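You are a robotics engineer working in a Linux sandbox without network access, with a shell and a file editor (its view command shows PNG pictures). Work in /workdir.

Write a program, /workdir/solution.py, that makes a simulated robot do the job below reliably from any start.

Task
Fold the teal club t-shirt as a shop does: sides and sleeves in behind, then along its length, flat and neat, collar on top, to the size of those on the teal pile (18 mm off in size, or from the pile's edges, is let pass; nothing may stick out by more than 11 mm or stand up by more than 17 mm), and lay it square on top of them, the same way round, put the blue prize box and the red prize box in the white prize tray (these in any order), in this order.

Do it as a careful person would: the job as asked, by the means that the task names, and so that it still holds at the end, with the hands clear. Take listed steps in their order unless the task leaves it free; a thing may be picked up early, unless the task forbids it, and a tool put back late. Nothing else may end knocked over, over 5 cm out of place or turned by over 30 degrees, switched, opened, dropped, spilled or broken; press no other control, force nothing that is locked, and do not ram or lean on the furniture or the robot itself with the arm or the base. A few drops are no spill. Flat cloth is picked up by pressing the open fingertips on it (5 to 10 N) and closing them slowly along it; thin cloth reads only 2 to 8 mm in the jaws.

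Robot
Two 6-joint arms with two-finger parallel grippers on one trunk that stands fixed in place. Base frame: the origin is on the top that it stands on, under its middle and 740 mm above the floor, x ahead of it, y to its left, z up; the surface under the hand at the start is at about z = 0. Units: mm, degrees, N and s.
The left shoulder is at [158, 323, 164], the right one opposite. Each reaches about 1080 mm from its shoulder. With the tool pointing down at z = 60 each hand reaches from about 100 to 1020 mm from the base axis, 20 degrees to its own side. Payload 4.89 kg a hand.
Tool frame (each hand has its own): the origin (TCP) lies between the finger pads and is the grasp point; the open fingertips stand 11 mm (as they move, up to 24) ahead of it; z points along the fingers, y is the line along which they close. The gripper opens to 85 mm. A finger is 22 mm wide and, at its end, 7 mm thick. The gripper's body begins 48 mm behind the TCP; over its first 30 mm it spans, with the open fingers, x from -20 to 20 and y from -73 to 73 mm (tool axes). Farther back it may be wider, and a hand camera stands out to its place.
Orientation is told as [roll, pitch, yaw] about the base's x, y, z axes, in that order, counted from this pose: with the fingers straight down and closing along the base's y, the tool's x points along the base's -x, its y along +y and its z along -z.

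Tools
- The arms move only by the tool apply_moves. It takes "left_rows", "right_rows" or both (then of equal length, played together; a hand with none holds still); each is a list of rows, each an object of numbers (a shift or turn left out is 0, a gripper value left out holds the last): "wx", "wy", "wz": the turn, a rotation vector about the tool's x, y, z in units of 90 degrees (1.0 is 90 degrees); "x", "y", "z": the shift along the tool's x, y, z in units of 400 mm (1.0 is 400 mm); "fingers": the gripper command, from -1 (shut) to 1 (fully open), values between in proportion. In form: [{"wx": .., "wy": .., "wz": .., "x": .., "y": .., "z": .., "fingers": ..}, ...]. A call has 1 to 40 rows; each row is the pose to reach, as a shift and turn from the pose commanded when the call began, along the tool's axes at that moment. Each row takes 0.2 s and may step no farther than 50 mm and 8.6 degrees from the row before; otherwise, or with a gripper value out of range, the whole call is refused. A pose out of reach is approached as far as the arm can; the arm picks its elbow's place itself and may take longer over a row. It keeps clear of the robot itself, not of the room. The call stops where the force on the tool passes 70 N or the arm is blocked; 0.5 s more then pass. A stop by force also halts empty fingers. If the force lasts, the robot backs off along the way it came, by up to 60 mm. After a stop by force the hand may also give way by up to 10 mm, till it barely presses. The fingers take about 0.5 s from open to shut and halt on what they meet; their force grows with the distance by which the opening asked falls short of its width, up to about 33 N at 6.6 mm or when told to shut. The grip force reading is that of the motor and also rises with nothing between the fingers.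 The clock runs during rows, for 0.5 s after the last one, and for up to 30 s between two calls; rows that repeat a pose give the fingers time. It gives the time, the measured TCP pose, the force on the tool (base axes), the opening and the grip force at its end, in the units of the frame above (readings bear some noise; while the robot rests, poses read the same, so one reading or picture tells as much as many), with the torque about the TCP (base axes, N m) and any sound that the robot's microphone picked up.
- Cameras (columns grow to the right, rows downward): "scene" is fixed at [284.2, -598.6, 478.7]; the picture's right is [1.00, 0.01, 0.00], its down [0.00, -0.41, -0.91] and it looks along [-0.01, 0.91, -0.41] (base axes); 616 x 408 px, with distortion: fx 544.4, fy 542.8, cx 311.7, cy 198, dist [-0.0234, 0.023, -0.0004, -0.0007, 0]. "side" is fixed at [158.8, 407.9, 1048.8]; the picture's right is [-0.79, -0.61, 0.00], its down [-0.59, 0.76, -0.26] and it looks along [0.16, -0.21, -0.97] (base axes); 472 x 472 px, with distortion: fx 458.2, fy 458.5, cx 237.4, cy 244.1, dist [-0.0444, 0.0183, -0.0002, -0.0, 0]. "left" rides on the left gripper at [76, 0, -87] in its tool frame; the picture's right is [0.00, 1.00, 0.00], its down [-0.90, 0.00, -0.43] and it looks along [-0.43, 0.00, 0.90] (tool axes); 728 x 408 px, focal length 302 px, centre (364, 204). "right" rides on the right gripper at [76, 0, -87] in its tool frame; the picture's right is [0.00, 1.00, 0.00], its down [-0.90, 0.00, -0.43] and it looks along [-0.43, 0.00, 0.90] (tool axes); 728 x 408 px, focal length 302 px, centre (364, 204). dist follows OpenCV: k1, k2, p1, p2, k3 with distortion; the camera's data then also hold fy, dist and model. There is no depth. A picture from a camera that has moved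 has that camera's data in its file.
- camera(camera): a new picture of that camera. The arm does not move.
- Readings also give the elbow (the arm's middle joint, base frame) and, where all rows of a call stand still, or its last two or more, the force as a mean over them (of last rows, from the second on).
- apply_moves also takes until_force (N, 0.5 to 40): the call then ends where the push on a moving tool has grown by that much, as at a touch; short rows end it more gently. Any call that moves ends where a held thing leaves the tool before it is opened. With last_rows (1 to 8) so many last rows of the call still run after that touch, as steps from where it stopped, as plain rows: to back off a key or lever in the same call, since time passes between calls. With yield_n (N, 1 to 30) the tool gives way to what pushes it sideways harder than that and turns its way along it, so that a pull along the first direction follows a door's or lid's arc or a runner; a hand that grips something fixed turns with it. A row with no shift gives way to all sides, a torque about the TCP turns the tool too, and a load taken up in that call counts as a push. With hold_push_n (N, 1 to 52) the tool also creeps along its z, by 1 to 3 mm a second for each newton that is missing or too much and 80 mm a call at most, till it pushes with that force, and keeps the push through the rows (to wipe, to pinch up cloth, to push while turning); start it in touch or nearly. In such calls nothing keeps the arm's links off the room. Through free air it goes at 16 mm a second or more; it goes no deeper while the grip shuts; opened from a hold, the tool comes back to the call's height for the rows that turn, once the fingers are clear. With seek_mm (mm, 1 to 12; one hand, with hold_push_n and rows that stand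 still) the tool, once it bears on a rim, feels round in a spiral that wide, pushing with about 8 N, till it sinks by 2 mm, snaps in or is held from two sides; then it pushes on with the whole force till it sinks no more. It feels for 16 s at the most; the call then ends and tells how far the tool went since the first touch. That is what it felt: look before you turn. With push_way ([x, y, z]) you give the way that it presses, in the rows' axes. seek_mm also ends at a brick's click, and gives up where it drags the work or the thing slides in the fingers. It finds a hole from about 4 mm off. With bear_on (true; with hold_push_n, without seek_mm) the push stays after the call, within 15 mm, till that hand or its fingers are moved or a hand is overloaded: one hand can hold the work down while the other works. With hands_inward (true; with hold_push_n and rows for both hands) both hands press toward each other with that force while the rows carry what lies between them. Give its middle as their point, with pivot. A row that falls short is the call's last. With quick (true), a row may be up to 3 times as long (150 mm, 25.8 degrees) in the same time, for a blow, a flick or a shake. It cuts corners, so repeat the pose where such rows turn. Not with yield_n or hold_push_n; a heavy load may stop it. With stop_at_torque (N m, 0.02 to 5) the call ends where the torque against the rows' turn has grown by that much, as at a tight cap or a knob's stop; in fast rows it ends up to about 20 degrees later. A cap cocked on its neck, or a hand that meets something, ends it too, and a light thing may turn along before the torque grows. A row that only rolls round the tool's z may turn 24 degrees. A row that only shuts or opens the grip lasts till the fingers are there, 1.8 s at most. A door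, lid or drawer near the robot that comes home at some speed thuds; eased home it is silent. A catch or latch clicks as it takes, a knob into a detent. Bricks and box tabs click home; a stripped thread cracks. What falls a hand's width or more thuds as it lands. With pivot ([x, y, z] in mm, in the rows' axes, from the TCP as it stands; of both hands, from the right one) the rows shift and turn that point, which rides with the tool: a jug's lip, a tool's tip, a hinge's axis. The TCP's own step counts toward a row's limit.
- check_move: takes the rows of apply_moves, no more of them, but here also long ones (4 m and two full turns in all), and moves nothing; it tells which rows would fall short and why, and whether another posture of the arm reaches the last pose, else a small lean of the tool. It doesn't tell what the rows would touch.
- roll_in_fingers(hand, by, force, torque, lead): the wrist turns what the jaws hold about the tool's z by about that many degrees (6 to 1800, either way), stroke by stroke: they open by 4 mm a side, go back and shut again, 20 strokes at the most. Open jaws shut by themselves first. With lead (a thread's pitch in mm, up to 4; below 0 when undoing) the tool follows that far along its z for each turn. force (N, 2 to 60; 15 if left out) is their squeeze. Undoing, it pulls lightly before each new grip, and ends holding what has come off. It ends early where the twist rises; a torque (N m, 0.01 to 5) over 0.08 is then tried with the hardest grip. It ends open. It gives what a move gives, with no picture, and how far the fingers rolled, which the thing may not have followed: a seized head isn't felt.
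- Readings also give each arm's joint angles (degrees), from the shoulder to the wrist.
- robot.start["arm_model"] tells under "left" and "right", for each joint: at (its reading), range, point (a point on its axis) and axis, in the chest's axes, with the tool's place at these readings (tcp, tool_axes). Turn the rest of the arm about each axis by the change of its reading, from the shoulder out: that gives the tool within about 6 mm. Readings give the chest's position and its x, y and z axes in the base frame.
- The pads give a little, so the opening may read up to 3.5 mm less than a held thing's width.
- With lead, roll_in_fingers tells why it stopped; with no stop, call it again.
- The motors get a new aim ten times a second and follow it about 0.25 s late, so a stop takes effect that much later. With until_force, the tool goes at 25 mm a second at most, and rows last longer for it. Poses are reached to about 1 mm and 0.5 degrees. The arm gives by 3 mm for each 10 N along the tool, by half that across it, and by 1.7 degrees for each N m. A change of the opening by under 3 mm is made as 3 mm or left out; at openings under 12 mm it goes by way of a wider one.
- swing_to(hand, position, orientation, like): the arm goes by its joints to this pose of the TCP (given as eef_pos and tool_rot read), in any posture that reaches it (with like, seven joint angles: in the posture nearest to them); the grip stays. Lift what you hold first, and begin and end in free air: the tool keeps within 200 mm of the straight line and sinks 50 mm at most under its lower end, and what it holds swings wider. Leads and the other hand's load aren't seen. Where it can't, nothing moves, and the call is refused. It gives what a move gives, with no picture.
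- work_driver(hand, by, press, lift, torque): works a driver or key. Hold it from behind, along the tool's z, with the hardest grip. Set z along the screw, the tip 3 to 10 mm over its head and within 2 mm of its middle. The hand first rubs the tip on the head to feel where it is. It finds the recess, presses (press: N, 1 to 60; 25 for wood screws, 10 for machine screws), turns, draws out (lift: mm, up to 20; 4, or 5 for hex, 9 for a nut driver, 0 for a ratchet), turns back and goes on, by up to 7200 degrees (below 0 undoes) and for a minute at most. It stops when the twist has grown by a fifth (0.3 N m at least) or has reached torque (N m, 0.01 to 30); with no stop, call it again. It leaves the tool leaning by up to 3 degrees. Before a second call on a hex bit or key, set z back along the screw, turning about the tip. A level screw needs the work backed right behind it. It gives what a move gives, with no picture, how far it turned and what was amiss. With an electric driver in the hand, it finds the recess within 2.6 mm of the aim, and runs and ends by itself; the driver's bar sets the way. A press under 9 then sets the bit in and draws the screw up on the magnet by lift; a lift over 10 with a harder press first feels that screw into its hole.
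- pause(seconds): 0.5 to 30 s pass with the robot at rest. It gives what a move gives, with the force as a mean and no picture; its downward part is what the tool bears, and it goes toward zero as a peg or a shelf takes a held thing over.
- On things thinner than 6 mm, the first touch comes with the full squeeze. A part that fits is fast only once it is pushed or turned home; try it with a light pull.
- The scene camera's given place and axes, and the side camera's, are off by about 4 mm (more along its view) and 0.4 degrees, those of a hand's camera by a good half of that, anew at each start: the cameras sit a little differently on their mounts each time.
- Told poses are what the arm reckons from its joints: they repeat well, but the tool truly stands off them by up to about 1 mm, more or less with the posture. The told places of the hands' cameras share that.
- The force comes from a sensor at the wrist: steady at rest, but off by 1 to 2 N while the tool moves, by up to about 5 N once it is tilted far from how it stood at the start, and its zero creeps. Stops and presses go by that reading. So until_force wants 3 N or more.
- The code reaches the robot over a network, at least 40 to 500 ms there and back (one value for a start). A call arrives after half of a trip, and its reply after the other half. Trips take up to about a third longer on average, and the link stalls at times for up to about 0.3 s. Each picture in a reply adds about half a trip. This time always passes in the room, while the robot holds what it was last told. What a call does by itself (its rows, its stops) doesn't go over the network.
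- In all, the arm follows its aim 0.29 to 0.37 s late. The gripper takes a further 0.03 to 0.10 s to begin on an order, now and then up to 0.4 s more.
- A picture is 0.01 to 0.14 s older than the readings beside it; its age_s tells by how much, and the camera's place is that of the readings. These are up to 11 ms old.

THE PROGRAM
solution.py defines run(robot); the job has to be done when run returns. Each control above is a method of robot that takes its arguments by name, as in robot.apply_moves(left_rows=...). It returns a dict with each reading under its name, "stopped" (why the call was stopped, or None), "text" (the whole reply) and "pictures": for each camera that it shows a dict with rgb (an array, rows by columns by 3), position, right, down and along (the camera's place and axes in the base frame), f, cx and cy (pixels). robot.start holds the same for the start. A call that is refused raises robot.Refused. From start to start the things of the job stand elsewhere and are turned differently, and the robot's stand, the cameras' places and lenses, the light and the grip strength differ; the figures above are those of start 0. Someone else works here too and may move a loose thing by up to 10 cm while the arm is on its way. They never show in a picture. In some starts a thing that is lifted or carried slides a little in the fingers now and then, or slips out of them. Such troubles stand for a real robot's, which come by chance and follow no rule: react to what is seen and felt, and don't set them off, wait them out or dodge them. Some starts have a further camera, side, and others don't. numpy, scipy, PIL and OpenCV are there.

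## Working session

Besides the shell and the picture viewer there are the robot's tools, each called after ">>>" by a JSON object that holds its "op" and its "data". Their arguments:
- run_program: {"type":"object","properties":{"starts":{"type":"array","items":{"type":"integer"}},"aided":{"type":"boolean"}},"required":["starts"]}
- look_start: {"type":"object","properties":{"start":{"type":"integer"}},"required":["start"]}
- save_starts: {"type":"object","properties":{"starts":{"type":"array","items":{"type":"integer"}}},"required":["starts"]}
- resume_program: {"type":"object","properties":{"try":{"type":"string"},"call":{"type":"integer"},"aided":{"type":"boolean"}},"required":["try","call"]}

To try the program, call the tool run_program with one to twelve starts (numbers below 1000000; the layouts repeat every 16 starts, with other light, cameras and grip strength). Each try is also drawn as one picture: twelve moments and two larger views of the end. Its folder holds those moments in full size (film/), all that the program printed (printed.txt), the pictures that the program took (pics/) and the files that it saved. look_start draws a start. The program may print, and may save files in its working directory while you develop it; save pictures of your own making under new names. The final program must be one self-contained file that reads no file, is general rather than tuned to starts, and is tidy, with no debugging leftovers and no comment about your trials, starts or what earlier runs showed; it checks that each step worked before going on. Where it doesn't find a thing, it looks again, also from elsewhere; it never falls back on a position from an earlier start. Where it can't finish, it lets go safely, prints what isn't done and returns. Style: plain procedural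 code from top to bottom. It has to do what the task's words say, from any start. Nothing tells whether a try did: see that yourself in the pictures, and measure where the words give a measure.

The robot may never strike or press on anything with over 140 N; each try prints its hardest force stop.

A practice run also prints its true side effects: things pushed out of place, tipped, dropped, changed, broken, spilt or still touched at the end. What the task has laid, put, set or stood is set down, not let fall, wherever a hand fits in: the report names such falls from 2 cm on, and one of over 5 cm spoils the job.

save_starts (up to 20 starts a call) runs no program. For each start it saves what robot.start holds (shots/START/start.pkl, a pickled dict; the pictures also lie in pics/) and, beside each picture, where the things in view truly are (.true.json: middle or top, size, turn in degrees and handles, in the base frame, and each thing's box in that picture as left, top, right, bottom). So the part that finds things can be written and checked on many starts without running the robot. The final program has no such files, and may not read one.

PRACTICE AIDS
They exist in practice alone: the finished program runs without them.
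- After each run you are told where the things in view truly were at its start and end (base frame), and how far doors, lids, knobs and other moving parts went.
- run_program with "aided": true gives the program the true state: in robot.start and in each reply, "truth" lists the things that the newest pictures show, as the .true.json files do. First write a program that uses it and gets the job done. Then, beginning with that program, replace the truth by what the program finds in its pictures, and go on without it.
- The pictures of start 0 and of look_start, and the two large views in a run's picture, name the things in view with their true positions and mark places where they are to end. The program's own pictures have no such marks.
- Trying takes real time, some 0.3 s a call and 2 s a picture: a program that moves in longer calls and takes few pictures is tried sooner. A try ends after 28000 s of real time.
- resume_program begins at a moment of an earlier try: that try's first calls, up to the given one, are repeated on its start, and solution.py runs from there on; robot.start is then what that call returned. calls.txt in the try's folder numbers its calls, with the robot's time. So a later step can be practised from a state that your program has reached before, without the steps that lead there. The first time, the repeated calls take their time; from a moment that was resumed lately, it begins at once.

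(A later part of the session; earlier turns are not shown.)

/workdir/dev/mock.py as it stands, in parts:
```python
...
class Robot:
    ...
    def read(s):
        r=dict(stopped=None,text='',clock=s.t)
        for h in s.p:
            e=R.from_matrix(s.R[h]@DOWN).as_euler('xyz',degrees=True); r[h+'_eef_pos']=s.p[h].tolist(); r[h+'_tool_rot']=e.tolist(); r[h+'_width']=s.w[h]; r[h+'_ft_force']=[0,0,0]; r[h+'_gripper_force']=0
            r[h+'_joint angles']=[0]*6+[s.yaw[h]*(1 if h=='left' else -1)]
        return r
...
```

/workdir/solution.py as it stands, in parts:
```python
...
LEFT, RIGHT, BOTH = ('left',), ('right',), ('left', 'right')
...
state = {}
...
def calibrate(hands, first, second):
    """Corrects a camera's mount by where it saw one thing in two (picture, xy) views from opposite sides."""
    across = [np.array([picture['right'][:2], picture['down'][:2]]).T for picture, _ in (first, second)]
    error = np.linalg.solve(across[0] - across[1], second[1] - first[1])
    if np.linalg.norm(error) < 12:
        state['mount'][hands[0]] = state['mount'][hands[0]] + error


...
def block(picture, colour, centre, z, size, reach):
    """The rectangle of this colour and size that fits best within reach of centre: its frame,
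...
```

View /workdir/v/t.png

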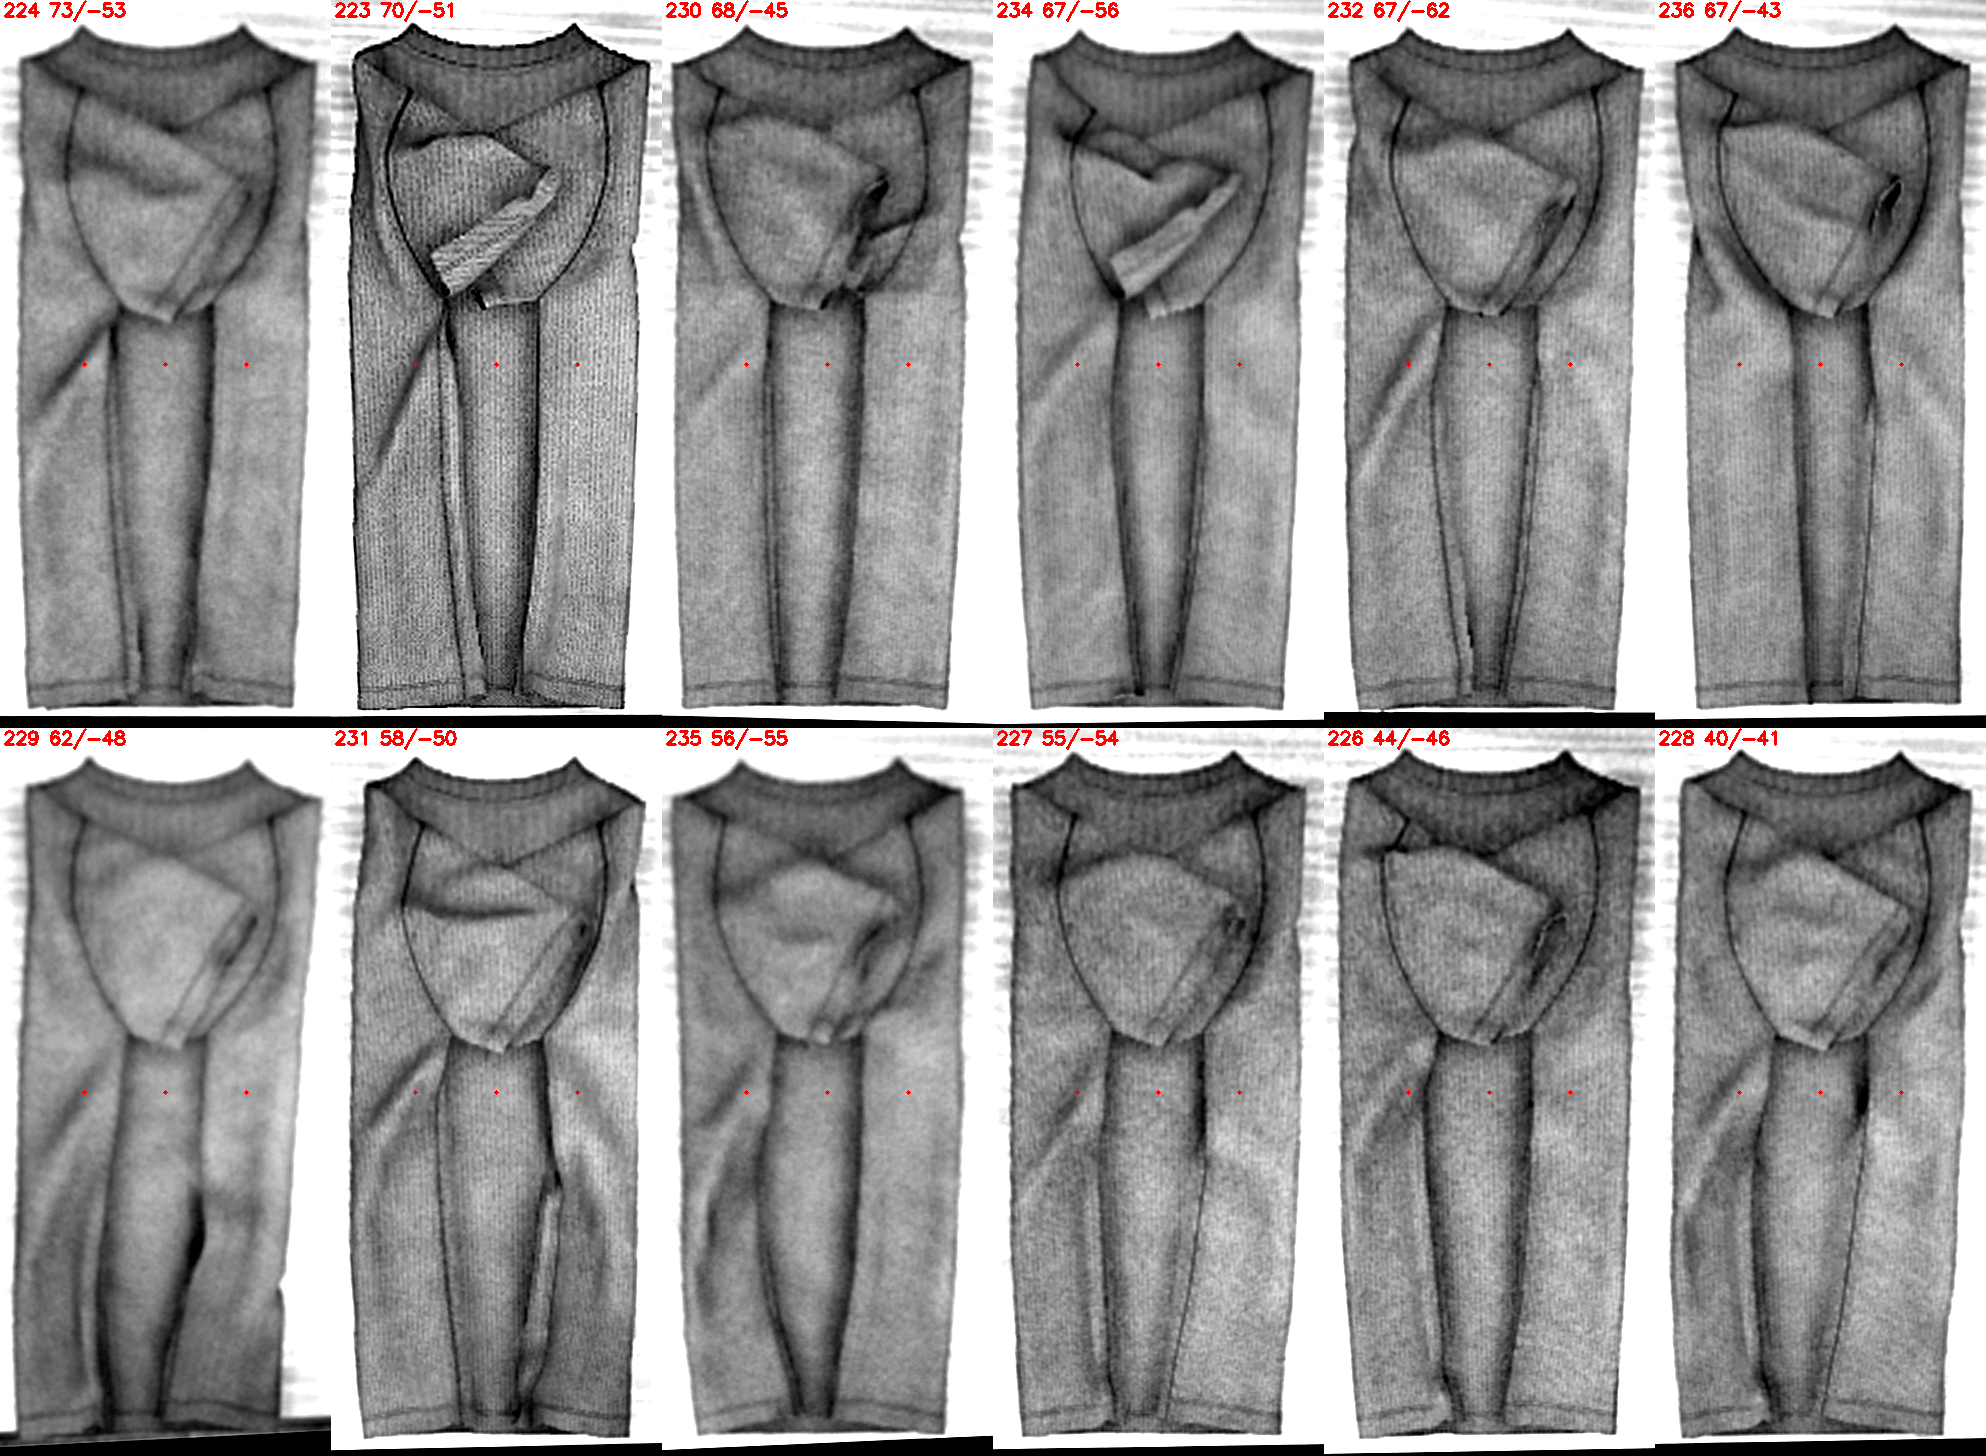

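```bash
cd /workdir; python3 - <<'E'
p='/workdir/dev/final_view.py'; s=open(p).read()
s=s.replace("""    down=[i for i,p in enumerate(pics) if p['along'][2]<-0.995 and np.linalg.norm(p['position'][:2]-pf[:2])<90]
""","""    k=[i for i,p in enumerate(pics) if p['right'][1]<-0.9][0]; state['mount']={'right':np.zeros(2)}
    calibrate(RIGHT,*[(p,block(p,'white',p['position'][:2],35,(171,113),25)[0][:2]) for p in pics[k:k+2]]); e=state['mount']['right']
    pics=[dict(p,position=p['position']+e[0]*p['right']+e[1]*p['down']) for p in pics]
    down=[i for i,p in enumerate(pics) if p['along'][2]<-0.9995 and np.linalg.norm(p['position'][:2]-pf[:2])<130]
""")
open(p,'w').write(s)
E
python3 dev/final_view.py 038; sed -n 318,345p solution.py
```

```text
223 15 pile a -119..123 b 109/-109 | 106/-105 105/-106 108/-110 112/-111 113/-110 113/-107 | a -122..136 b 113/-111 looks 7 Done.
224 0 pile a -120..120 b 104/-108 | 100/-105 105/-105 106/-107 110/-110 111/-111 110/-109 | a -122..129 b 111/-111 looks 6 Done.
226 2 pile a -118..120 b 105/-108 | 99/-105 99/-105 101/-107 105/-108 107/-107 107/-106 | a -130..130 b 107/-108 looks 7 Done.
227 3 pile a -119..120 b 107/-106 | 101/-107 102/-107 104/-107 108/-107 108/-106 109/-102 | a -121..133 b 109/-107 looks 6 Done.
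228 4 pile a -118..116 b 103/-106 | 97/-103 99/-101 100/-105 102/-105 102/-106 101/-105 | a -124..122 b 102/-106 looks 6 Done.
229 5 pile a -119..119 b 106/-106 | 103/-99 98/-98 101/-98 102/-99 104/-100 104/-99 | a -128..126 b 104/-100 looks 7 Done.
230 6 pile a -119..120 b 106/-106 | 105/-102 106/-102 107/-104 110/-104 110/-103 110/-101 | a -119..129 b 110/-104 looks 7 Done.
231 7 pile a -121..124 b 106/-108 | 105/-104 103/-109 105/-114 108/-114 109/-114 109/-112 | a -123..138 b 109/-114 looks 6 Done.
232 8 pile a -120..121 b 106/-107 | 102/-108 102/-107 102/-109 103/-110 103/-110 102/-108 | a -122..131 b 103/-110 looks 7 Done.
234 10 pile a -119..121 b 106/-109 | 95/-110 96/-110 99/-113 103/-112 104/-111 104/-109 | a -125..135 b 104/-113 looks 6 Done.
235 11 pile a -119..117 b 105/-105 | 99/-104 100/-105 104/-105 107/-108 111/-108 112/-102 | a -121..122 b 112/-108 looks 7 Done.
236 12 pile a -118..118 b 105/-107 | 93/-105 95/-105 98/-106 102/-108 102/-110 101/-110 | a -120..135 b 102/-110 looks 6 Done.
    return (frame, length, width) if 180 < length < 300 and 160 < width < 270 else None


# ---------------------------------------------------------------- finding the pile, the tray and the boxes

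TRAY = (171, 113)             # outside, as seen from above
BOX, BOX_ON_EDGE = (54, 54), (56, 30)
BLOCKS = {'white': ([TRAY], 25), 'red': ([BOX, BOX_ON_EDGE], 20), 'blue': ([BOX, BOX_ON_EDGE], 20)}
PILE_EDGE_Z = 22
LEFT_ASIDE = at((100, 900), 320)
RIGHT_ASIDE = at((400, -60), 300)


def look_from(xy, yaw=0, tilt=10):
    """A picture from the right hand's camera standing above xy; at a tilt of 25 it looks straight down."""
    q = at(xy, 420, yaw, -tilt * unit(yaw))
    q[:3] -= axes(q) @ CAMERA
    try_move(RIGHT, [q], OPEN, rest=2)
    return take_picture(RIGHT)


def find_pile(z=PILE_EDGE_Z):
    """The frame at the middle of the top shirt's fold, its length and its width."""
    for stand in ((130, 190), (260, 120), (260, -100)):
        for _ in range(2):
            stand = np.array(stand, float)
            points, edge = cloth_near(look_from(stand, tilt=25), stand, z, gaps=15, half=320)
            if points is None:
```

>>> {"op": "run_program", "data": {"starts": [233,237,238,239,240,241,242,243,244,245,246,247]}}

```text
start 233: the program ran to its end; ended at 361 s after 157 calls; force stops 0; side effects: none; picture: runs/039_start233/film.png
truly, at the start (base frame, mm): teal club t-shirt middle [449.0, 625.0, 2.0], its own corners (two of the hem, then the upper outer ends) [[189.0, 443.0, 2.0], [189.0, 807.0, 3.0], [576.0, 900.0, 3.0], [576.0, 350.0, 3.0]], the middle of its top edge [673.0, 625.0, 2.0], 100% lying open; blue prize box middle [357.0, 60.0, 20.0], turned -90.0 degrees; prize tray top [316.0, 228.0, 4.0], turned -93.0 degrees; red prize box middle [273.0, 60.0, 20.0], turned -90.0 degrees; prize board middle [315.0, 60.0, 4.0], turned -90.0 degrees; white prize tray middle [316.0, 228.0, 18.0], turned -93.0 degrees
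truly, at the end (base frame, mm): teal club t-shirt middle [76.0, 209.0, 54.0], its own corners (two of the hem, then the upper outer ends) [[191.0, 273.0, 54.0], [196.0, 175.0, 49.0], [124.0, 257.0, 53.0], [112.0, 166.0, 62.0]], the middle of its top edge [196.0, 195.0, 48.0], 27% lying open; blue prize box middle [316.0, 271.0, 16.0], turned -3.0 degrees; prize tray top [316.0, 228.0, 4.0], turned -93.0 degrees; red prize box middle [313.0, 189.0, 16.0], turned -92.0 degrees; prize board middle [315.0, 60.0, 4.0], turned -90.0 degrees; white prize tray middle [316.0, 228.0, 18.0], turned -93.0 degrees; folded club t-shirt middle [81.0, 209.0, 31.0], turned -88.0 degrees; folded club t-shirt middle [90.0, 214.0, 10.0], turned -91.0 degrees
Done.

start 237: the program ran to its end; ended at 360 s after 168 calls; force stops 0; side effects: none; picture: runs/039_start237/film.png
truly, at the start (base frame, mm): teal club t-shirt middle [449.0, 625.0, 2.0], its own corners (two of the hem, then the upper outer ends) [[189.0, 443.0, 2.0], [189.0, 807.0, 3.0], [576.0, 900.0, 3.0], [576.0, 350.0, 3.0]], the middle of its top edge [673.0, 625.0, 2.0], 100% lying open; blue prize box middle [406.0, 3.0, 20.0], turned -120.0 degrees; prize tray top [310.0, 220.0, 4.0], turned -90.0 degrees; red prize box middle [333.0, 45.0, 20.0], turned -120.0 degrees; prize board middle [370.0, 24.0, 4.0], turned -120.0 degrees; white prize tray middle [310.0, 220.0, 18.0], turned -90.0 degrees
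truly, at the end (base frame, mm): teal club t-shirt middle [77.0, 209.0, 53.0], its own corners (two of the hem, then the upper outer ends) [[190.0, 253.0, 47.0], [176.0, 142.0, 49.0], [122.0, 256.0, 52.0], [117.0, 167.0, 61.0]], the middle of its top edge [205.0, 197.0, 42.0], 27% lying open; blue prize box middle [310.0, 262.0, 16.0], turned 1.0 degrees; prize tray top [310.0, 220.0, 4.0], turned -90.0 degrees; red prize box middle [312.0, 183.0, 16.0], turned -88.0 degrees; white prize tray middle [310.0, 220.0, 18.0], turned -90.0 degrees; prize board middle [370.0, 24.0, 4.0], turned -120.0 degrees; folded club t-shirt middle [86.0, 206.0, 31.0], turned -92.0 degrees; folded club t-shirt middle [95.0, 208.0, 10.0], turned -94.0 degrees
Done.

start 238: the program ran to its end; ended at 336 s after 152 calls; force stops 0; side effects: none; picture: runs/039_start238/film.png
truly, at the start (base frame, mm): teal club t-shirt middle [426.0, 652.0, 2.0], its own corners (two of the hem, then the upper outer ends) [[161.0, 478.0, 2.0], [172.0, 842.0, 3.0], [561.0, 922.0, 3.0], [544.0, 373.0, 3.0]], the middle of its top edge [650.0, 645.0, 2.0], 100% lying open; blue prize box middle [415.0, 7.0, 20.0], turned -126.0 degrees; prize tray top [311.0, 218.0, 4.0], turned -91.0 degrees; red prize box middle [347.0, 57.0, 20.0], turned -126.0 degrees; prize board middle [381.0, 32.0, 4.0], turned -126.0 degrees; white prize tray middle [311.0, 218.0, 18.0], turned -91.0 degrees
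truly, at the end (base frame, mm): teal club t-shirt middle [78.0, 206.0, 52.0], its own corners (two of the hem, then the upper outer ends) [[201.0, 257.0, 50.0], [191.0, 134.0, 47.0], [122.0, 259.0, 51.0], [109.0, 171.0, 54.0]], the middle of its top edge [204.0, 202.0, 47.0], 28% lying open; blue prize box middle [309.0, 258.0, 16.0], turned 1.0 degrees; prize tray top [311.0, 218.0, 4.0], turned -91.0 degrees; red prize box middle [311.0, 176.0, 16.0], turned 0.0 degrees; white prize tray middle [311.0, 218.0, 18.0], turned -91.0 degrees; prize board middle [381.0, 32.0, 4.0], turned -126.0 degrees; folded club t-shirt middle [86.0, 206.0, 31.0], turned -92.0 degrees; folded club t-shirt middle [95.0, 207.0, 10.0], turned -94.0 degrees
Done.

start 239: the program ran to its end; ended at 364 s after 164 calls; force stops 0; side effects: none; picture: runs/039_start239/film.png
truly, at the start (base frame, mm): teal club t-shirt middle [449.0, 625.0, 2.0], its own corners (two of the hem, then the upper outer ends) [[189.0, 443.0, 2.0], [189.0, 807.0, 3.0], [576.0, 900.0, 3.0], [576.0, 350.0, 3.0]], the middle of its top edge [673.0, 625.0, 2.0], 100% lying open; blue prize box middle [401.0, -3.0, 20.0], turned -132.0 degrees; prize tray top [315.0, 226.0, 4.0], turned -87.0 degrees; red prize box middle [338.0, 53.0, 20.0], turned -132.0 degrees; prize board middle [369.0, 25.0, 4.0], turned -132.0 degrees; white prize tray middle [315.0, 226.0, 18.0], turned -87.0 degrees; folded club t-shirt middle [79.0, 199.0, 31.0], turned -90.0 degrees
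truly, at the end (base frame, mm): teal club t-shirt middle [67.0, 200.0, 53.0], its own corners (two of the hem, then the upper outer ends) [[172.0, 250.0, 44.0], [156.0, 152.0, 47.0], [109.0, 252.0, 57.0], [127.0, 160.0, 64.0]], the middle of its top edge [202.0, 186.0, 42.0], 29% lying open; blue prize box middle [314.0, 267.0, 16.0], turned -84.0 degrees; prize tray top [315.0, 227.0, 4.0], turned -87.0 degrees; red prize box middle [318.0, 186.0, 16.0], turned 3.0 degrees; prize board middle [369.0, 25.0, 4.0], turned -132.0 degrees; white prize tray middle [315.0, 227.0, 18.0], turned -87.0 degrees; folded club t-shirt middle [79.0, 199.0, 31.0], turned -91.0 degrees; folded club t-shirt middle [88.0, 202.0, 10.0], turned -93.0 degrees
Done.

start 240: the program ran to its end; ended at 359 s after 166 calls; force stops 0; side effects: none; picture: runs/039_start240/film.png
truly, at the start (base frame, mm): teal club t-shirt middle [449.0, 625.0, 2.0], its own corners (two of the hem, then the upper outer ends) [[189.0, 443.0, 2.0], [189.0, 807.0, 3.0], [576.0, 900.0, 3.0], [576.0, 350.0, 3.0]], the middle of its top edge [673.0, 625.0, 2.0], 100% lying open; blue prize box middle [432.0, 4.0, 20.0], turned -105.0 degrees; prize tray top [310.0, 220.0, 4.0], turned -90.0 degrees; red prize box middle [351.0, 26.0, 20.0], turned -105.0 degrees; prize board middle [391.0, 15.0, 4.0], turned -105.0 degrees; white prize tray middle [310.0, 220.0, 18.0], turned -90.0 degrees
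truly, at the end (base frame, mm): teal club t-shirt middle [73.0, 198.0, 54.0], its own corners (two of the hem, then the upper outer ends) [[201.0, 251.0, 47.0], [172.0, 155.0, 56.0], [107.0, 253.0, 51.0], [122.0, 149.0, 65.0]], the middle of its top edge [196.0, 169.0, 46.0], 27% lying open; blue prize box middle [312.0, 261.0, 16.0], turned 0.0 degrees; prize tray top [310.0, 221.0, 4.0], turned -90.0 degrees; red prize box middle [311.0, 183.0, 16.0], turned -92.0 degrees; white prize tray middle [310.0, 221.0, 18.0], turned -90.0 degrees; folded club t-shirt middle [84.0, 201.0, 31.0], turned -93.0 degrees; prize board middle [391.0, 15.0, 4.0], turned -105.0 degrees; folded club t-shirt middle [93.0, 201.0, 10.0], turned -96.0 degrees
Done.

start 241: the program ran to its end; ended at 367 s after 174 calls; force stops 0; side effects: none; picture: runs/039_start241/film.png
truly, at the start (base frame, mm): teal club t-shirt middle [430.0, 640.0, 2.0], its own corners (two of the hem, then the upper outer ends) [[167.0, 462.0, 2.0], [173.0, 826.0, 3.0], [561.0, 912.0, 3.0], [553.0, 363.0, 3.0]], the middle of its top edge [654.0, 636.0, 2.0], 100% lying open; blue prize box middle [359.0, 18.0, 20.0], turned 87.0 degrees; prize tray top [315.0, 223.0, 4.0], turned -94.0 degrees; red prize box middle [443.0, 13.0, 20.0], turned 87.0 degrees; prize board middle [401.0, 16.0, 4.0], turned 87.0 degrees; white prize tray middle [315.0, 223.0, 18.0], turned -94.0 degrees; folded club t-shirt middle [87.0, 190.0, 31.0], turned -87.0 degrees
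truly, at the end (base frame, mm): teal club t-shirt middle [83.0, 186.0, 53.0], its own corners (two of the hem, then the upper outer ends) [[180.0, 231.0, 50.0], [192.0, 124.0, 51.0], [147.0, 228.0, 54.0], [126.0, 148.0, 63.0]], the middle of its top edge [210.0, 185.0, 40.0], 29% lying open; blue prize box middle [318.0, 264.0, 16.0], turned 177.0 degrees; prize tray top [315.0, 223.0, 4.0], turned -94.0 degrees; red prize box middle [313.0, 184.0, 16.0], turned 87.0 degrees; folded club t-shirt middle [87.0, 190.0, 31.0], turned -87.0 degrees; white prize tray middle [315.0, 223.0, 18.0], turned -94.0 degrees; prize board middle [401.0, 15.0, 4.0], turned 87.0 degrees; folded club t-shirt middle [97.0, 196.0, 10.0], turned -90.0 degrees
Done.

start 242: the program ran to its end; ended at 371 s after 161 calls; force stops 0; side effects: none; picture: runs/039_start242/film.png
truly, at the start (base frame, mm): teal club t-shirt middle [473.0, 638.0, 2.0], its own corners (two of the hem, then the upper outer ends) [[214.0, 454.0, 2.0], [212.0, 819.0, 3.0], [598.0, 913.0, 3.0], [601.0, 364.0, 3.0]], the middle of its top edge [697.0, 639.0, 2.0], 100% lying open; blue prize box middle [357.0, 60.0, 20.0], turned -90.0 degrees; prize tray top [315.0, 233.0, 4.0], turned -92.0 degrees; red prize box middle [273.0, 60.0, 20.0], turned -90.0 degrees; prize board middle [315.0, 60.0, 4.0], turned -90.0 degrees; white prize tray middle [315.0, 233.0, 18.0], turned -92.0 degrees
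truly, at the end (base frame, mm): teal club t-shirt middle [66.0, 192.0, 54.0], its own corners (two of the hem, then the upper outer ends) [[159.0, 255.0, 45.0], [157.0, 134.0, 43.0], [119.0, 236.0, 58.0], [112.0, 137.0, 69.0]], the middle of its top edge [193.0, 168.0, 43.0], 28% lying open; blue prize box middle [315.0, 276.0, 16.0], turned -3.0 degrees; prize tray top [315.0, 233.0, 4.0], turned -92.0 degrees; red prize box middle [313.0, 196.0, 16.0], turned -92.0 degrees; prize board middle [315.0, 60.0, 4.0], turned -90.0 degrees; white prize tray middle [315.0, 233.0, 18.0], turned -92.0 degrees; folded club t-shirt middle [80.0, 193.0, 31.0], turned -92.0 degrees; folded club t-shirt middle [89.0, 195.0, 10.0], turned -94.0 degrees
Done.

start 243: the program ran to its end; ended at 366 s after 164 calls; force stops 0; side effects: none; picture: runs/039_start243/film.png
truly, at the start (base frame, mm): teal club t-shirt middle [478.0, 647.0, 2.0], its own corners (two of the hem, then the upper outer ends) [[216.0, 467.0, 2.0], [220.0, 832.0, 3.0], [608.0, 920.0, 3.0], [602.0, 371.0, 3.0]], the middle of its top edge [702.0, 645.0, 2.0], 100% lying open; blue prize box middle [381.0, -31.0, 20.0], turned 168.0 degrees; prize tray top [310.0, 220.0, 4.0], turned -90.0 degrees; red prize box middle [398.0, 52.0, 20.0], turned 168.0 degrees; prize board middle [390.0, 11.0, 4.0], turned 168.0 degrees; white prize tray middle [310.0, 220.0, 18.0], turned -90.0 degrees
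truly, at the end (base frame, mm): teal club t-shirt middle [79.0, 212.0, 53.0], its own corners (two of the hem, then the upper outer ends) [[206.0, 294.0, 52.0], [184.0, 129.0, 51.0], [108.0, 255.0, 48.0], [123.0, 169.0, 65.0]], the middle of its top edge [201.0, 201.0, 43.0], 28% lying open; blue prize box middle [313.0, 263.0, 16.0], turned -180.0 degrees; prize tray top [310.0, 220.0, 4.0], turned -90.0 degrees; red prize box middle [314.0, 183.0, 16.0], turned -180.0 degrees; white prize tray middle [310.0, 220.0, 18.0], turned -90.0 degrees; folded club t-shirt middle [88.0, 215.0, 31.0], turned -90.0 degrees; prize board middle [390.0, 11.0, 4.0], turned 168.0 degrees; folded club t-shirt middle [97.0, 219.0, 10.0], turned -92.0 degrees
Done.

start 244: the program ran to its end; ended at 358 s after 152 calls; force stops 0; side effects: none; picture: runs/039_start244/film.png
truly, at the start (base frame, mm): teal club t-shirt middle [451.0, 640.0, 2.0], its own corners (two of the hem, then the upper outer ends) [[192.0, 456.0, 2.0], [190.0, 821.0, 2.0], [576.0, 915.0, 3.0], [579.0, 366.0, 3.0]], the middle of its top edge [675.0, 641.0, 2.0], 100% lying open; blue prize box middle [348.0, 14.0, 20.0], turned 117.0 degrees; prize tray top [314.0, 237.0, 4.0], turned -90.0 degrees; red prize box middle [423.0, 51.0, 20.0], turned 117.0 degrees; prize board middle [385.0, 32.0, 4.0], turned 117.0 degrees; white prize tray middle [314.0, 237.0, 18.0], turned -90.0 degrees
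truly, at the end (base frame, mm): teal club t-shirt middle [78.0, 209.0, 54.0], its own corners (two of the hem, then the upper outer ends) [[176.0, 248.0, 48.0], [180.0, 157.0, 48.0], [123.0, 259.0, 59.0], [125.0, 183.0, 62.0]], the middle of its top edge [206.0, 213.0, 43.0], 28% lying open; blue prize box middle [313.0, 281.0, 16.0], turned -178.0 degrees; prize tray top [314.0, 238.0, 4.0], turned -90.0 degrees; red prize box middle [314.0, 202.0, 16.0], turned 91.0 degrees; prize board middle [385.0, 32.0, 4.0], turned 117.0 degrees; white prize tray middle [314.0, 238.0, 18.0], turned -90.0 degrees; folded club t-shirt middle [89.0, 214.0, 31.0], turned -89.0 degrees; folded club t-shirt middle [98.0, 218.0, 10.0], turned -91.0 degrees
Done.

start 245: the program ran to its end; ended at 366 s after 159 calls; force stops 0; side effects: none; picture: runs/039_start245/film.png
truly, at the start (base frame, mm): teal club t-shirt middle [412.0, 650.0, 2.0], its own corners (two of the hem, then the upper outer ends) [[144.0, 479.0, 2.0], [161.0, 843.0, 3.0], [551.0, 918.0, 3.0], [526.0, 370.0, 3.0]], the middle of its top edge [636.0, 639.0, 2.0], 100% lying open; blue prize box middle [369.0, 58.0, 20.0], turned 28.0 degrees; prize tray top [309.0, 217.0, 4.0], turned -89.0 degrees; red prize box middle [409.0, -16.0, 20.0], turned 28.0 degrees; prize board middle [389.0, 21.0, 4.0], turned 28.0 degrees; white prize tray middle [309.0, 217.0, 18.0], turned -89.0 degrees
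truly, at the end (base frame, mm): teal club t-shirt middle [77.0, 191.0, 53.0], its own corners (two of the hem, then the upper outer ends) [[187.0, 218.0, 47.0], [165.0, 118.0, 47.0], [117.0, 245.0, 53.0], [135.0, 162.0, 58.0]], the middle of its top edge [209.0, 192.0, 40.0], 29% lying open; blue prize box middle [308.0, 258.0, 16.0], turned 2.0 degrees; prize tray top [309.0, 217.0, 4.0], turned -89.0 degrees; red prize box middle [311.0, 177.0, 16.0], turned 2.0 degrees; white prize tray middle [309.0, 217.0, 18.0], turned -89.0 degrees; folded club t-shirt middle [86.0, 196.0, 31.0], turned -90.0 degrees; prize board middle [389.0, 21.0, 4.0], turned 28.0 degrees; folded club t-shirt middle [95.0, 200.0, 10.0], turned -92.0 degrees
Done.

start 246: the program ran to its end; ended at 497 s after 197 calls; force stops 0; side effects: none; picture: runs/039_start246/film.png
truly, at the start (base frame, mm): teal club t-shirt middle [460.0, 657.0, 2.0], its own corners (two of the hem, then the upper outer ends) [[204.0, 470.0, 2.0], [197.0, 834.0, 3.0], [582.0, 934.0, 3.0], [592.0, 385.0, 3.0]], the middle of its top edge [684.0, 661.0, 2.0], 100% lying open; blue prize box middle [418.0, 44.0, 20.0], turned -91.0 degrees; prize tray top [310.0, 220.0, 4.0], turned -90.0 degrees; red prize box middle [334.0, 45.0, 20.0], turned -91.0 degrees; prize board middle [376.0, 44.0, 4.0], turned -91.0 degrees; white prize tray middle [310.0, 220.0, 18.0], turned -90.0 degrees; folded club t-shirt middle [85.0, 202.0, 31.0], turned -90.0 degrees; folded club t-shirt middle [94.0, 205.0, 10.0], turned -93.0 degrees
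truly, at the end (base frame, mm): teal club t-shirt middle [68.0, 201.0, 53.0], its own corners (two of the hem, then the upper outer ends) [[195.0, 247.0, 49.0], [175.0, 121.0, 46.0], [107.0, 248.0, 52.0], [105.0, 162.0, 63.0]], the middle of its top edge [187.0, 201.0, 51.0], 27% lying open; blue prize box middle [309.0, 260.0, 16.0], turned 1.0 degrees; prize tray top [310.0, 220.0, 4.0], turned -90.0 degrees; red prize box middle [309.0, 181.0, 16.0], turned -89.0 degrees; white prize tray middle [310.0, 220.0, 18.0], turned -90.0 degrees; prize board middle [376.0, 44.0, 4.0], turned -91.0 degrees; folded club t-shirt middle [85.0, 202.0, 31.0], turned -90.0 degrees; folded club t-shirt middle [94.0, 205.0, 10.0], turned -93.0 degrees
Done.

start 247: the program ran to its end; ended at 363 s after 166 calls; force stops 0; side effects: none; picture: runs/039_start247/film.png
truly, at the start (base frame, mm): teal club t-shirt middle [403.0, 659.0, 2.0], its own corners (two of the hem, then the upper outer ends) [[139.0, 483.0, 2.0], [148.0, 847.0, 3.0], [537.0, 930.0, 3.0], [523.0, 381.0, 3.0]], the middle of its top edge [627.0, 653.0, 2.0], 100% lying open; blue prize box middle [344.0, 56.0, 20.0], turned -62.0 degrees; prize tray top [260.0, 220.0, 4.0], turned -90.0 degrees; red prize box middle [270.0, 16.0, 20.0], turned -62.0 degrees; prize board middle [307.0, 36.0, 4.0], turned -62.0 degrees; white prize tray middle [260.0, 220.0, 18.0], turned -90.0 degrees
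truly, at the end (base frame, mm): teal club t-shirt middle [28.0, 175.0, 52.0], its own corners (two of the hem, then the upper outer ends) [[136.0, 244.0, 46.0], [130.0, 90.0, 48.0], [70.0, 226.0, 53.0], [77.0, 140.0, 57.0]], the middle of its top edge [156.0, 183.0, 38.0], 29% lying open; blue prize box middle [263.0, 263.0, 16.0], turned 0.0 degrees; prize tray top [260.0, 220.0, 4.0], turned -90.0 degrees; red prize box middle [263.0, 183.0, 16.0], turned -91.0 degrees; prize board middle [307.0, 36.0, 4.0], turned -62.0 degrees; white prize tray middle [260.0, 220.0, 18.0], turned -90.0 degrees; folded club t-shirt middle [32.0, 177.0, 31.0], turned -87.0 degrees; folded club t-shirt middle [42.0, 183.0, 10.0], turned -90.0 degrees
Done.
```

```bash
cd /workdir; cp solution.py dev/solution_039.py; python3 dev/final_view.py 039
```

```text
233 9 pile a -118..119 b 105/-106 | 105/-98 103/-100 102/-104 103/-108 103/-108 99/-109 | a -120..128 b 105/-109 looks 2 Done.
237 13 pile a -119..121 b 108/-107 | 103/-104 102/-103 106/-103 108/-102 109/-98 108/-97 | a -127..126 b 109/-104 looks 2 Done.
238 14 pile a -119..119 b 104/-108 | 100/-101 105/-103 108/-108 109/-113 109/-114 108/-112 | a -124..129 b 109/-114 looks 2 Done.
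239 15 pile a -119..121 b 108/-107 | 105/-105 103/-106 104/-106 110/-106 110/-106 109/-106 | a -133..132 b 110/-106 looks 2 Done.
240 0 pile a -120..122 b 105/-109 | 99/-102 97/-105 97/-108 99/-107 99/-106 99/-105 | a -134..127 b 99/-108 looks 2 Done.
241 1 pile a -119..118 b 104/-106 | 104/-102 104/-107 103/-109 102/-111 102/-113 98/-114 | a -125..124 b 104/-114 looks 3 Done.
242 2 pile a -119..120 b 106/-106 | 97/-100 98/-103 100/-104 98/-109 98/-112 98/-111 | a -132..125 b 100/-112 looks 2 Done.
243 3 pile a -118..122 b 106/-108 | 98/-107 98/-109 103/-113 104/-115 105/-115 105/-114 | a -129..130 b 105/-115 looks 3 Done.
244 4 pile a -120..120 b 106/-108 | 98/-108 100/-108 100/-109 102/-109 101/-109 100/-106 | a -130..124 b 102/-109 looks 2 Done.
245 5 pile a -119..119 b 104/-108 | 100/-107 100/-108 102/-107 104/-106 105/-106 105/-100 | a -131..130 b 105/-108 looks 2 Done.
246 6 pile a -119..119 b 104/-106 | 102/-97 102/-96 106/-101 108/-106 108/-107 108/-105 | a -127..116 b 108/-107 looks 3 Done.
247 7 pile a -122..124 b 106/-109 | 106/-107 106/-111 105/-112 110/-113 110/-111 108/-109 | a -124..132 b 110/-113 looks 2 Done.
```

View /workdir/v/t.png

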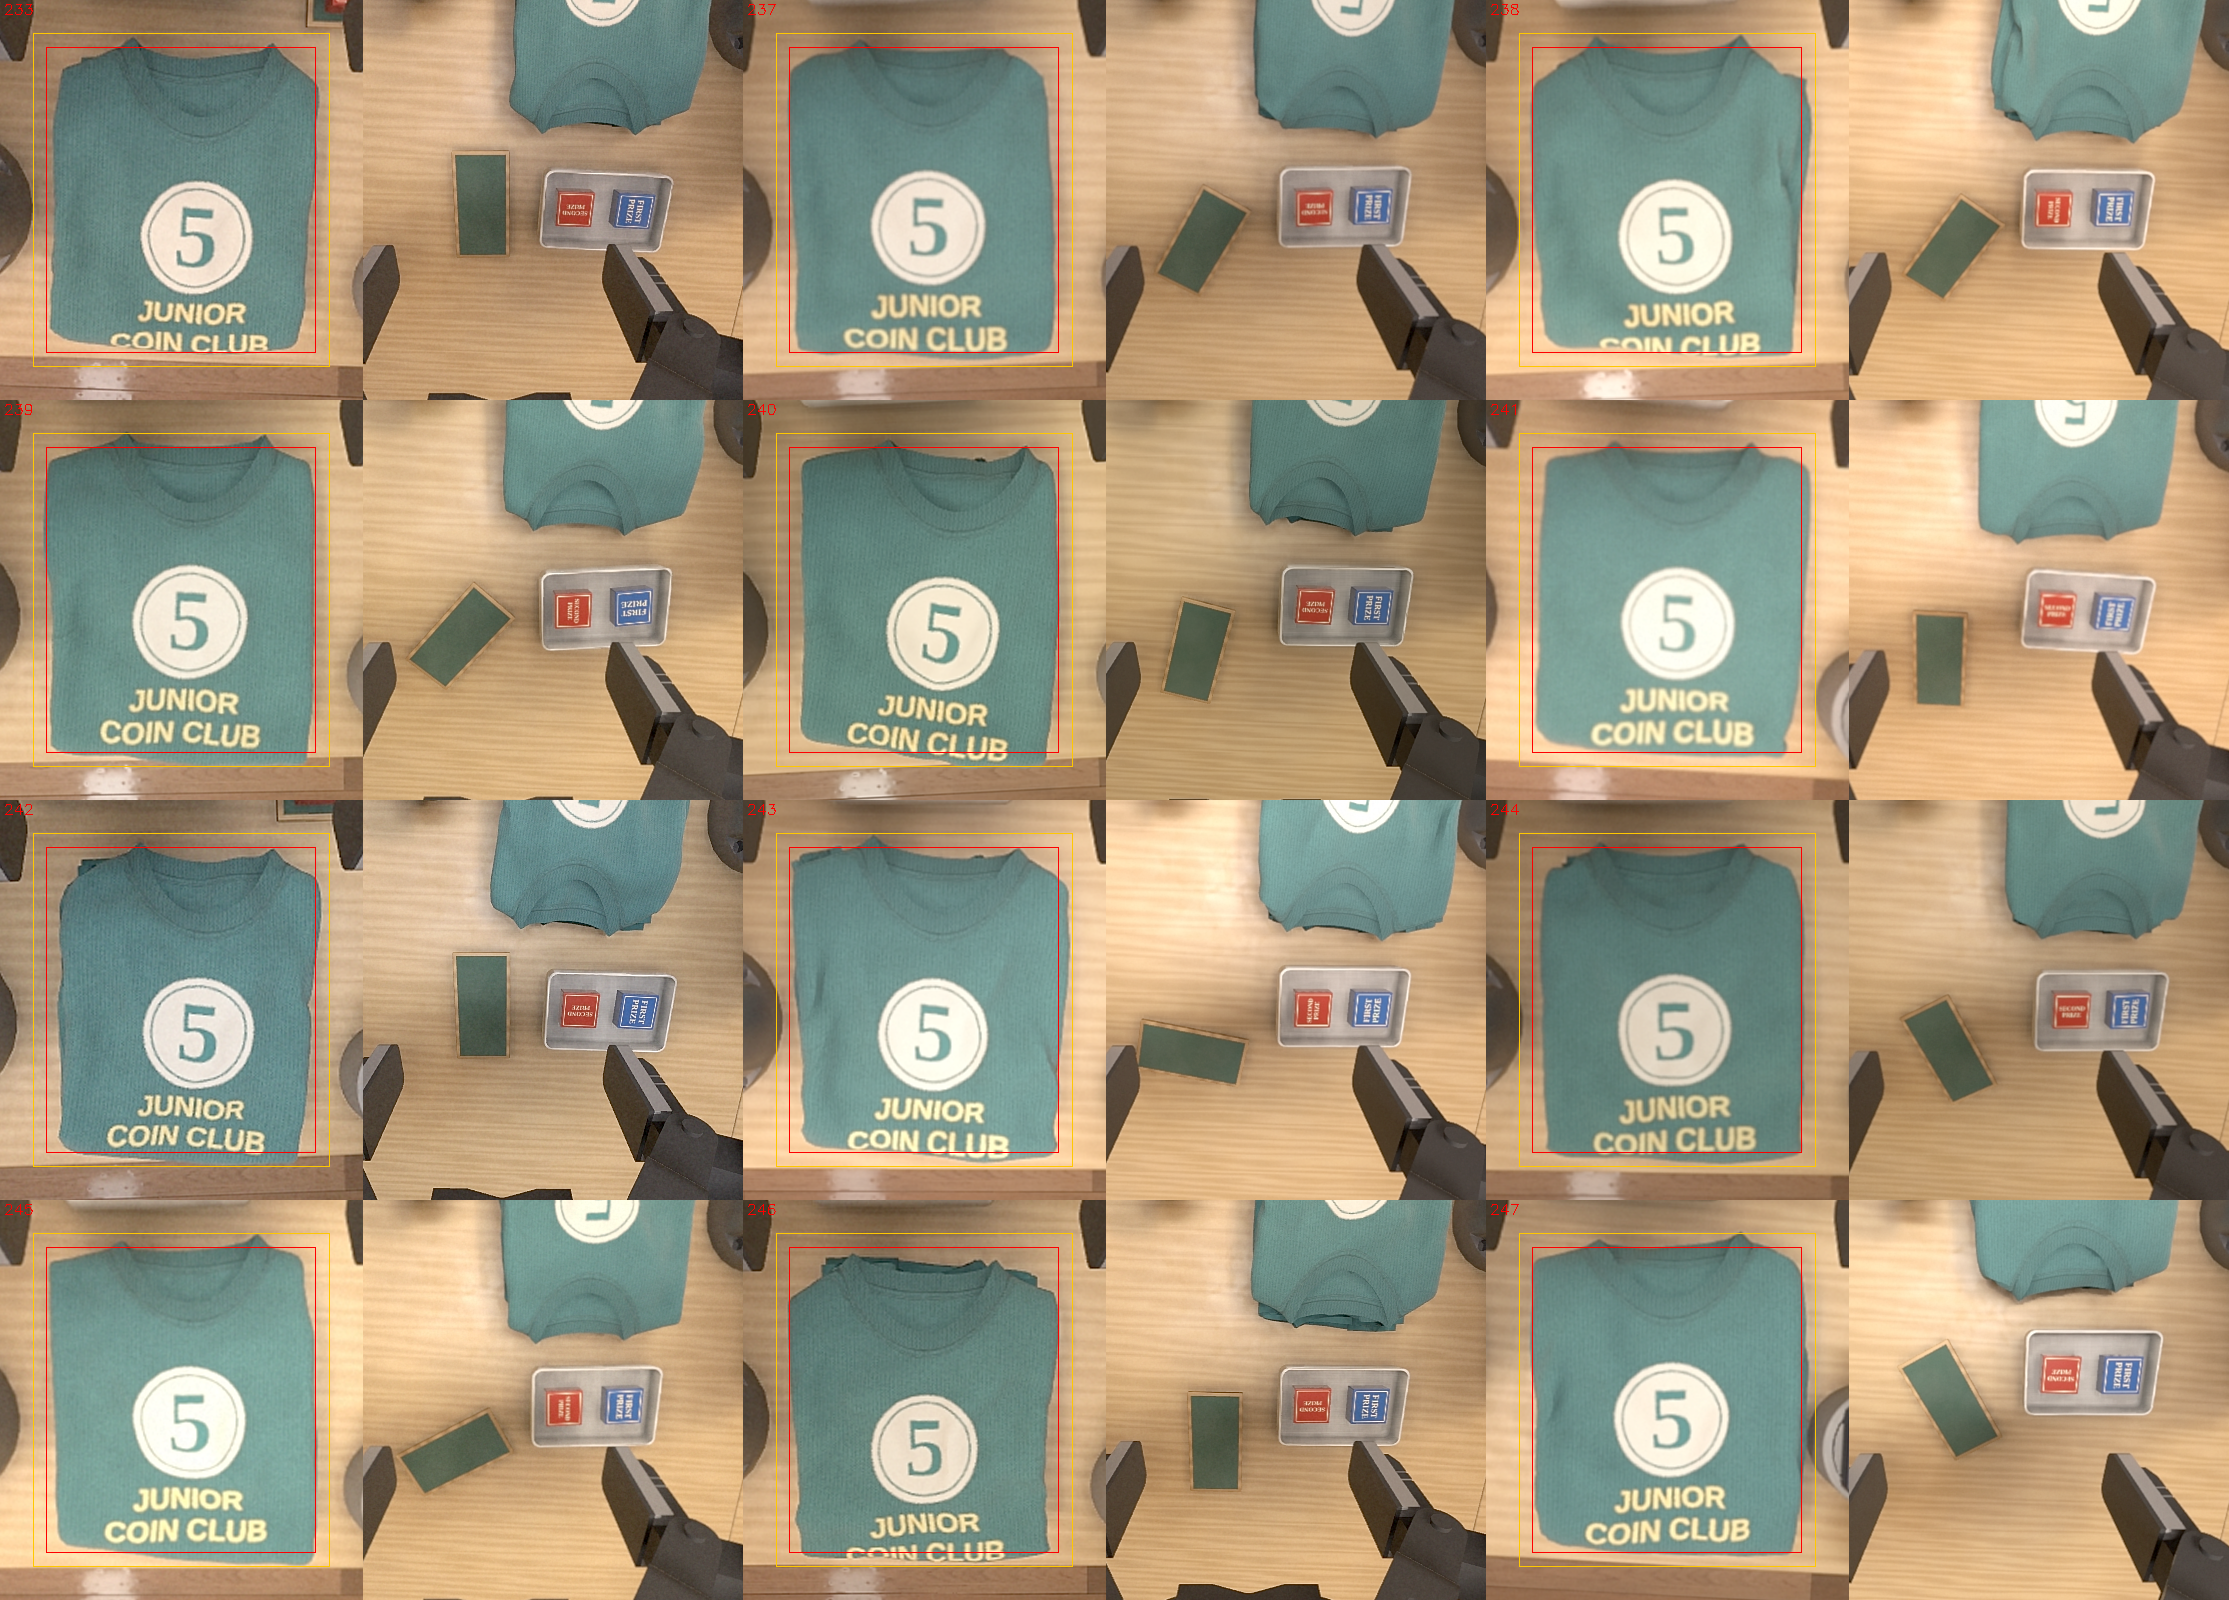

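```bash
cd /workdir; for d in runs/039_*; do echo $d $(ls $d/pics | grep png | grep -v "^000" | sed 's/.png//;s/_left/L/;s/_right/R/' | tr '\n' ' '); done; python3 - <<'E'
import glob,cv2,numpy as np
fs=sorted(glob.glob('/workdir/runs/039_start246/pics/*_left.png'))[4:]
ims=[]
for f in fs:
    im=cv2.imread(f); im=(255*(im/255.)**0.7).astype('u1'); im=cv2.resize(im,(546,306)); cv2.putText(im,f.split('/')[-1],(3,16),0,0.6,(0,0,255),2); ims.append(im)
ims+=[0*ims[0]]*(-len(ims)%4)
cv2.imwrite('/workdir/v/t.png',np.vstack([np.hstack(ims[i:i+4]) for i in range(0,len(ims),4)]))
E
```

```text
runs/039_start233 004R 008R 012R 014R 020L 022L 026L 030L 032L 050L 062L 069L 076L 086L 098L 101L 108L 118R 132R 162R 164R 167R 178R 180R 192R
runs/039_start237 003R 007R 011R 013R 019L 021L 025L 029L 031L 049L 058L 067L 075L 080L 087L 097L 110L 112L 120L 130R 144R 174R 176R 178R 189R 191R 203R
runs/039_start238 004R 008R 012R 014R 020L 022L 026L 030L 032L 050L 060L 066L 071L 081L 092L 094L 102L 112R 127R 157R 159R 161R 173R 175R 186R
runs/039_start239 004R 008R 012R 014R 020L 022L 026L 030L 032L 049L 059L 065L 070L 079L 092L 094L 102L 113R 127R 157R 159R 161R 171R 174R 185R 187R 198R
runs/039_start240 004R 008R 012R 014R 019L 021L 025L 029L 031L 049L 061L 067L 072L 080L 087L 097L 109L 111L 118L 128R 142R 171R 173R 176R 187R 189R 200R
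runs/039_start241 004R 008R 012R 014R 019L 022L 026L 030L 032L 050L 061L 068L 073L 083L 093L 105L 108L 115L 125R 139R 147R 182R 184R 186R 198R 200R 211R
runs/039_start242 004R 008R 012R 014R 020L 022L 026L 030L 032L 049L 059L 066L 072L 080L 091L 102L 104L 111L 122R 136R 166R 168R 170R 182R 184R 195R
runs/039_start243 004R 008R 012R 014R 019L 022L 026L 030L 032L 050L 060L 068L 074L 083L 094L 096L 104L 114R 128R 136R 166R 168R 170R 172R 174R 186R 188R 199R
runs/039_start244 004R 008R 012R 014R 020L 022L 026L 030L 032L 049L 060L 066L 071L 081L 092L 094L 102L 111R 126R 156R 158R 160R 171R 173R 185R
runs/039_start245 004R 008R 012R 014R 020L 022L 026L 030L 032L 050L 058L 067L 074L 080L 089L 100L 102L 110L 119R 133R 163R 165R 168R 179R 181R 192R
runs/039_start246 004R 008R 012R 015R 020L 023L 027L 031L 033L 049L 067L 075L 082L 091L 098L 103L 112L 122L 125L 132L 142L 152R 165R 173R 208R 210R 212R 223R 225R 236R
runs/039_start247 003R 008R 012R 014R 019L 021L 025L 029L 031L 049L 059L 066L 071L 080L 087L 096L 107L 109L 117L 127R 141R 171R 173R 175R 186R 189R 200R
```

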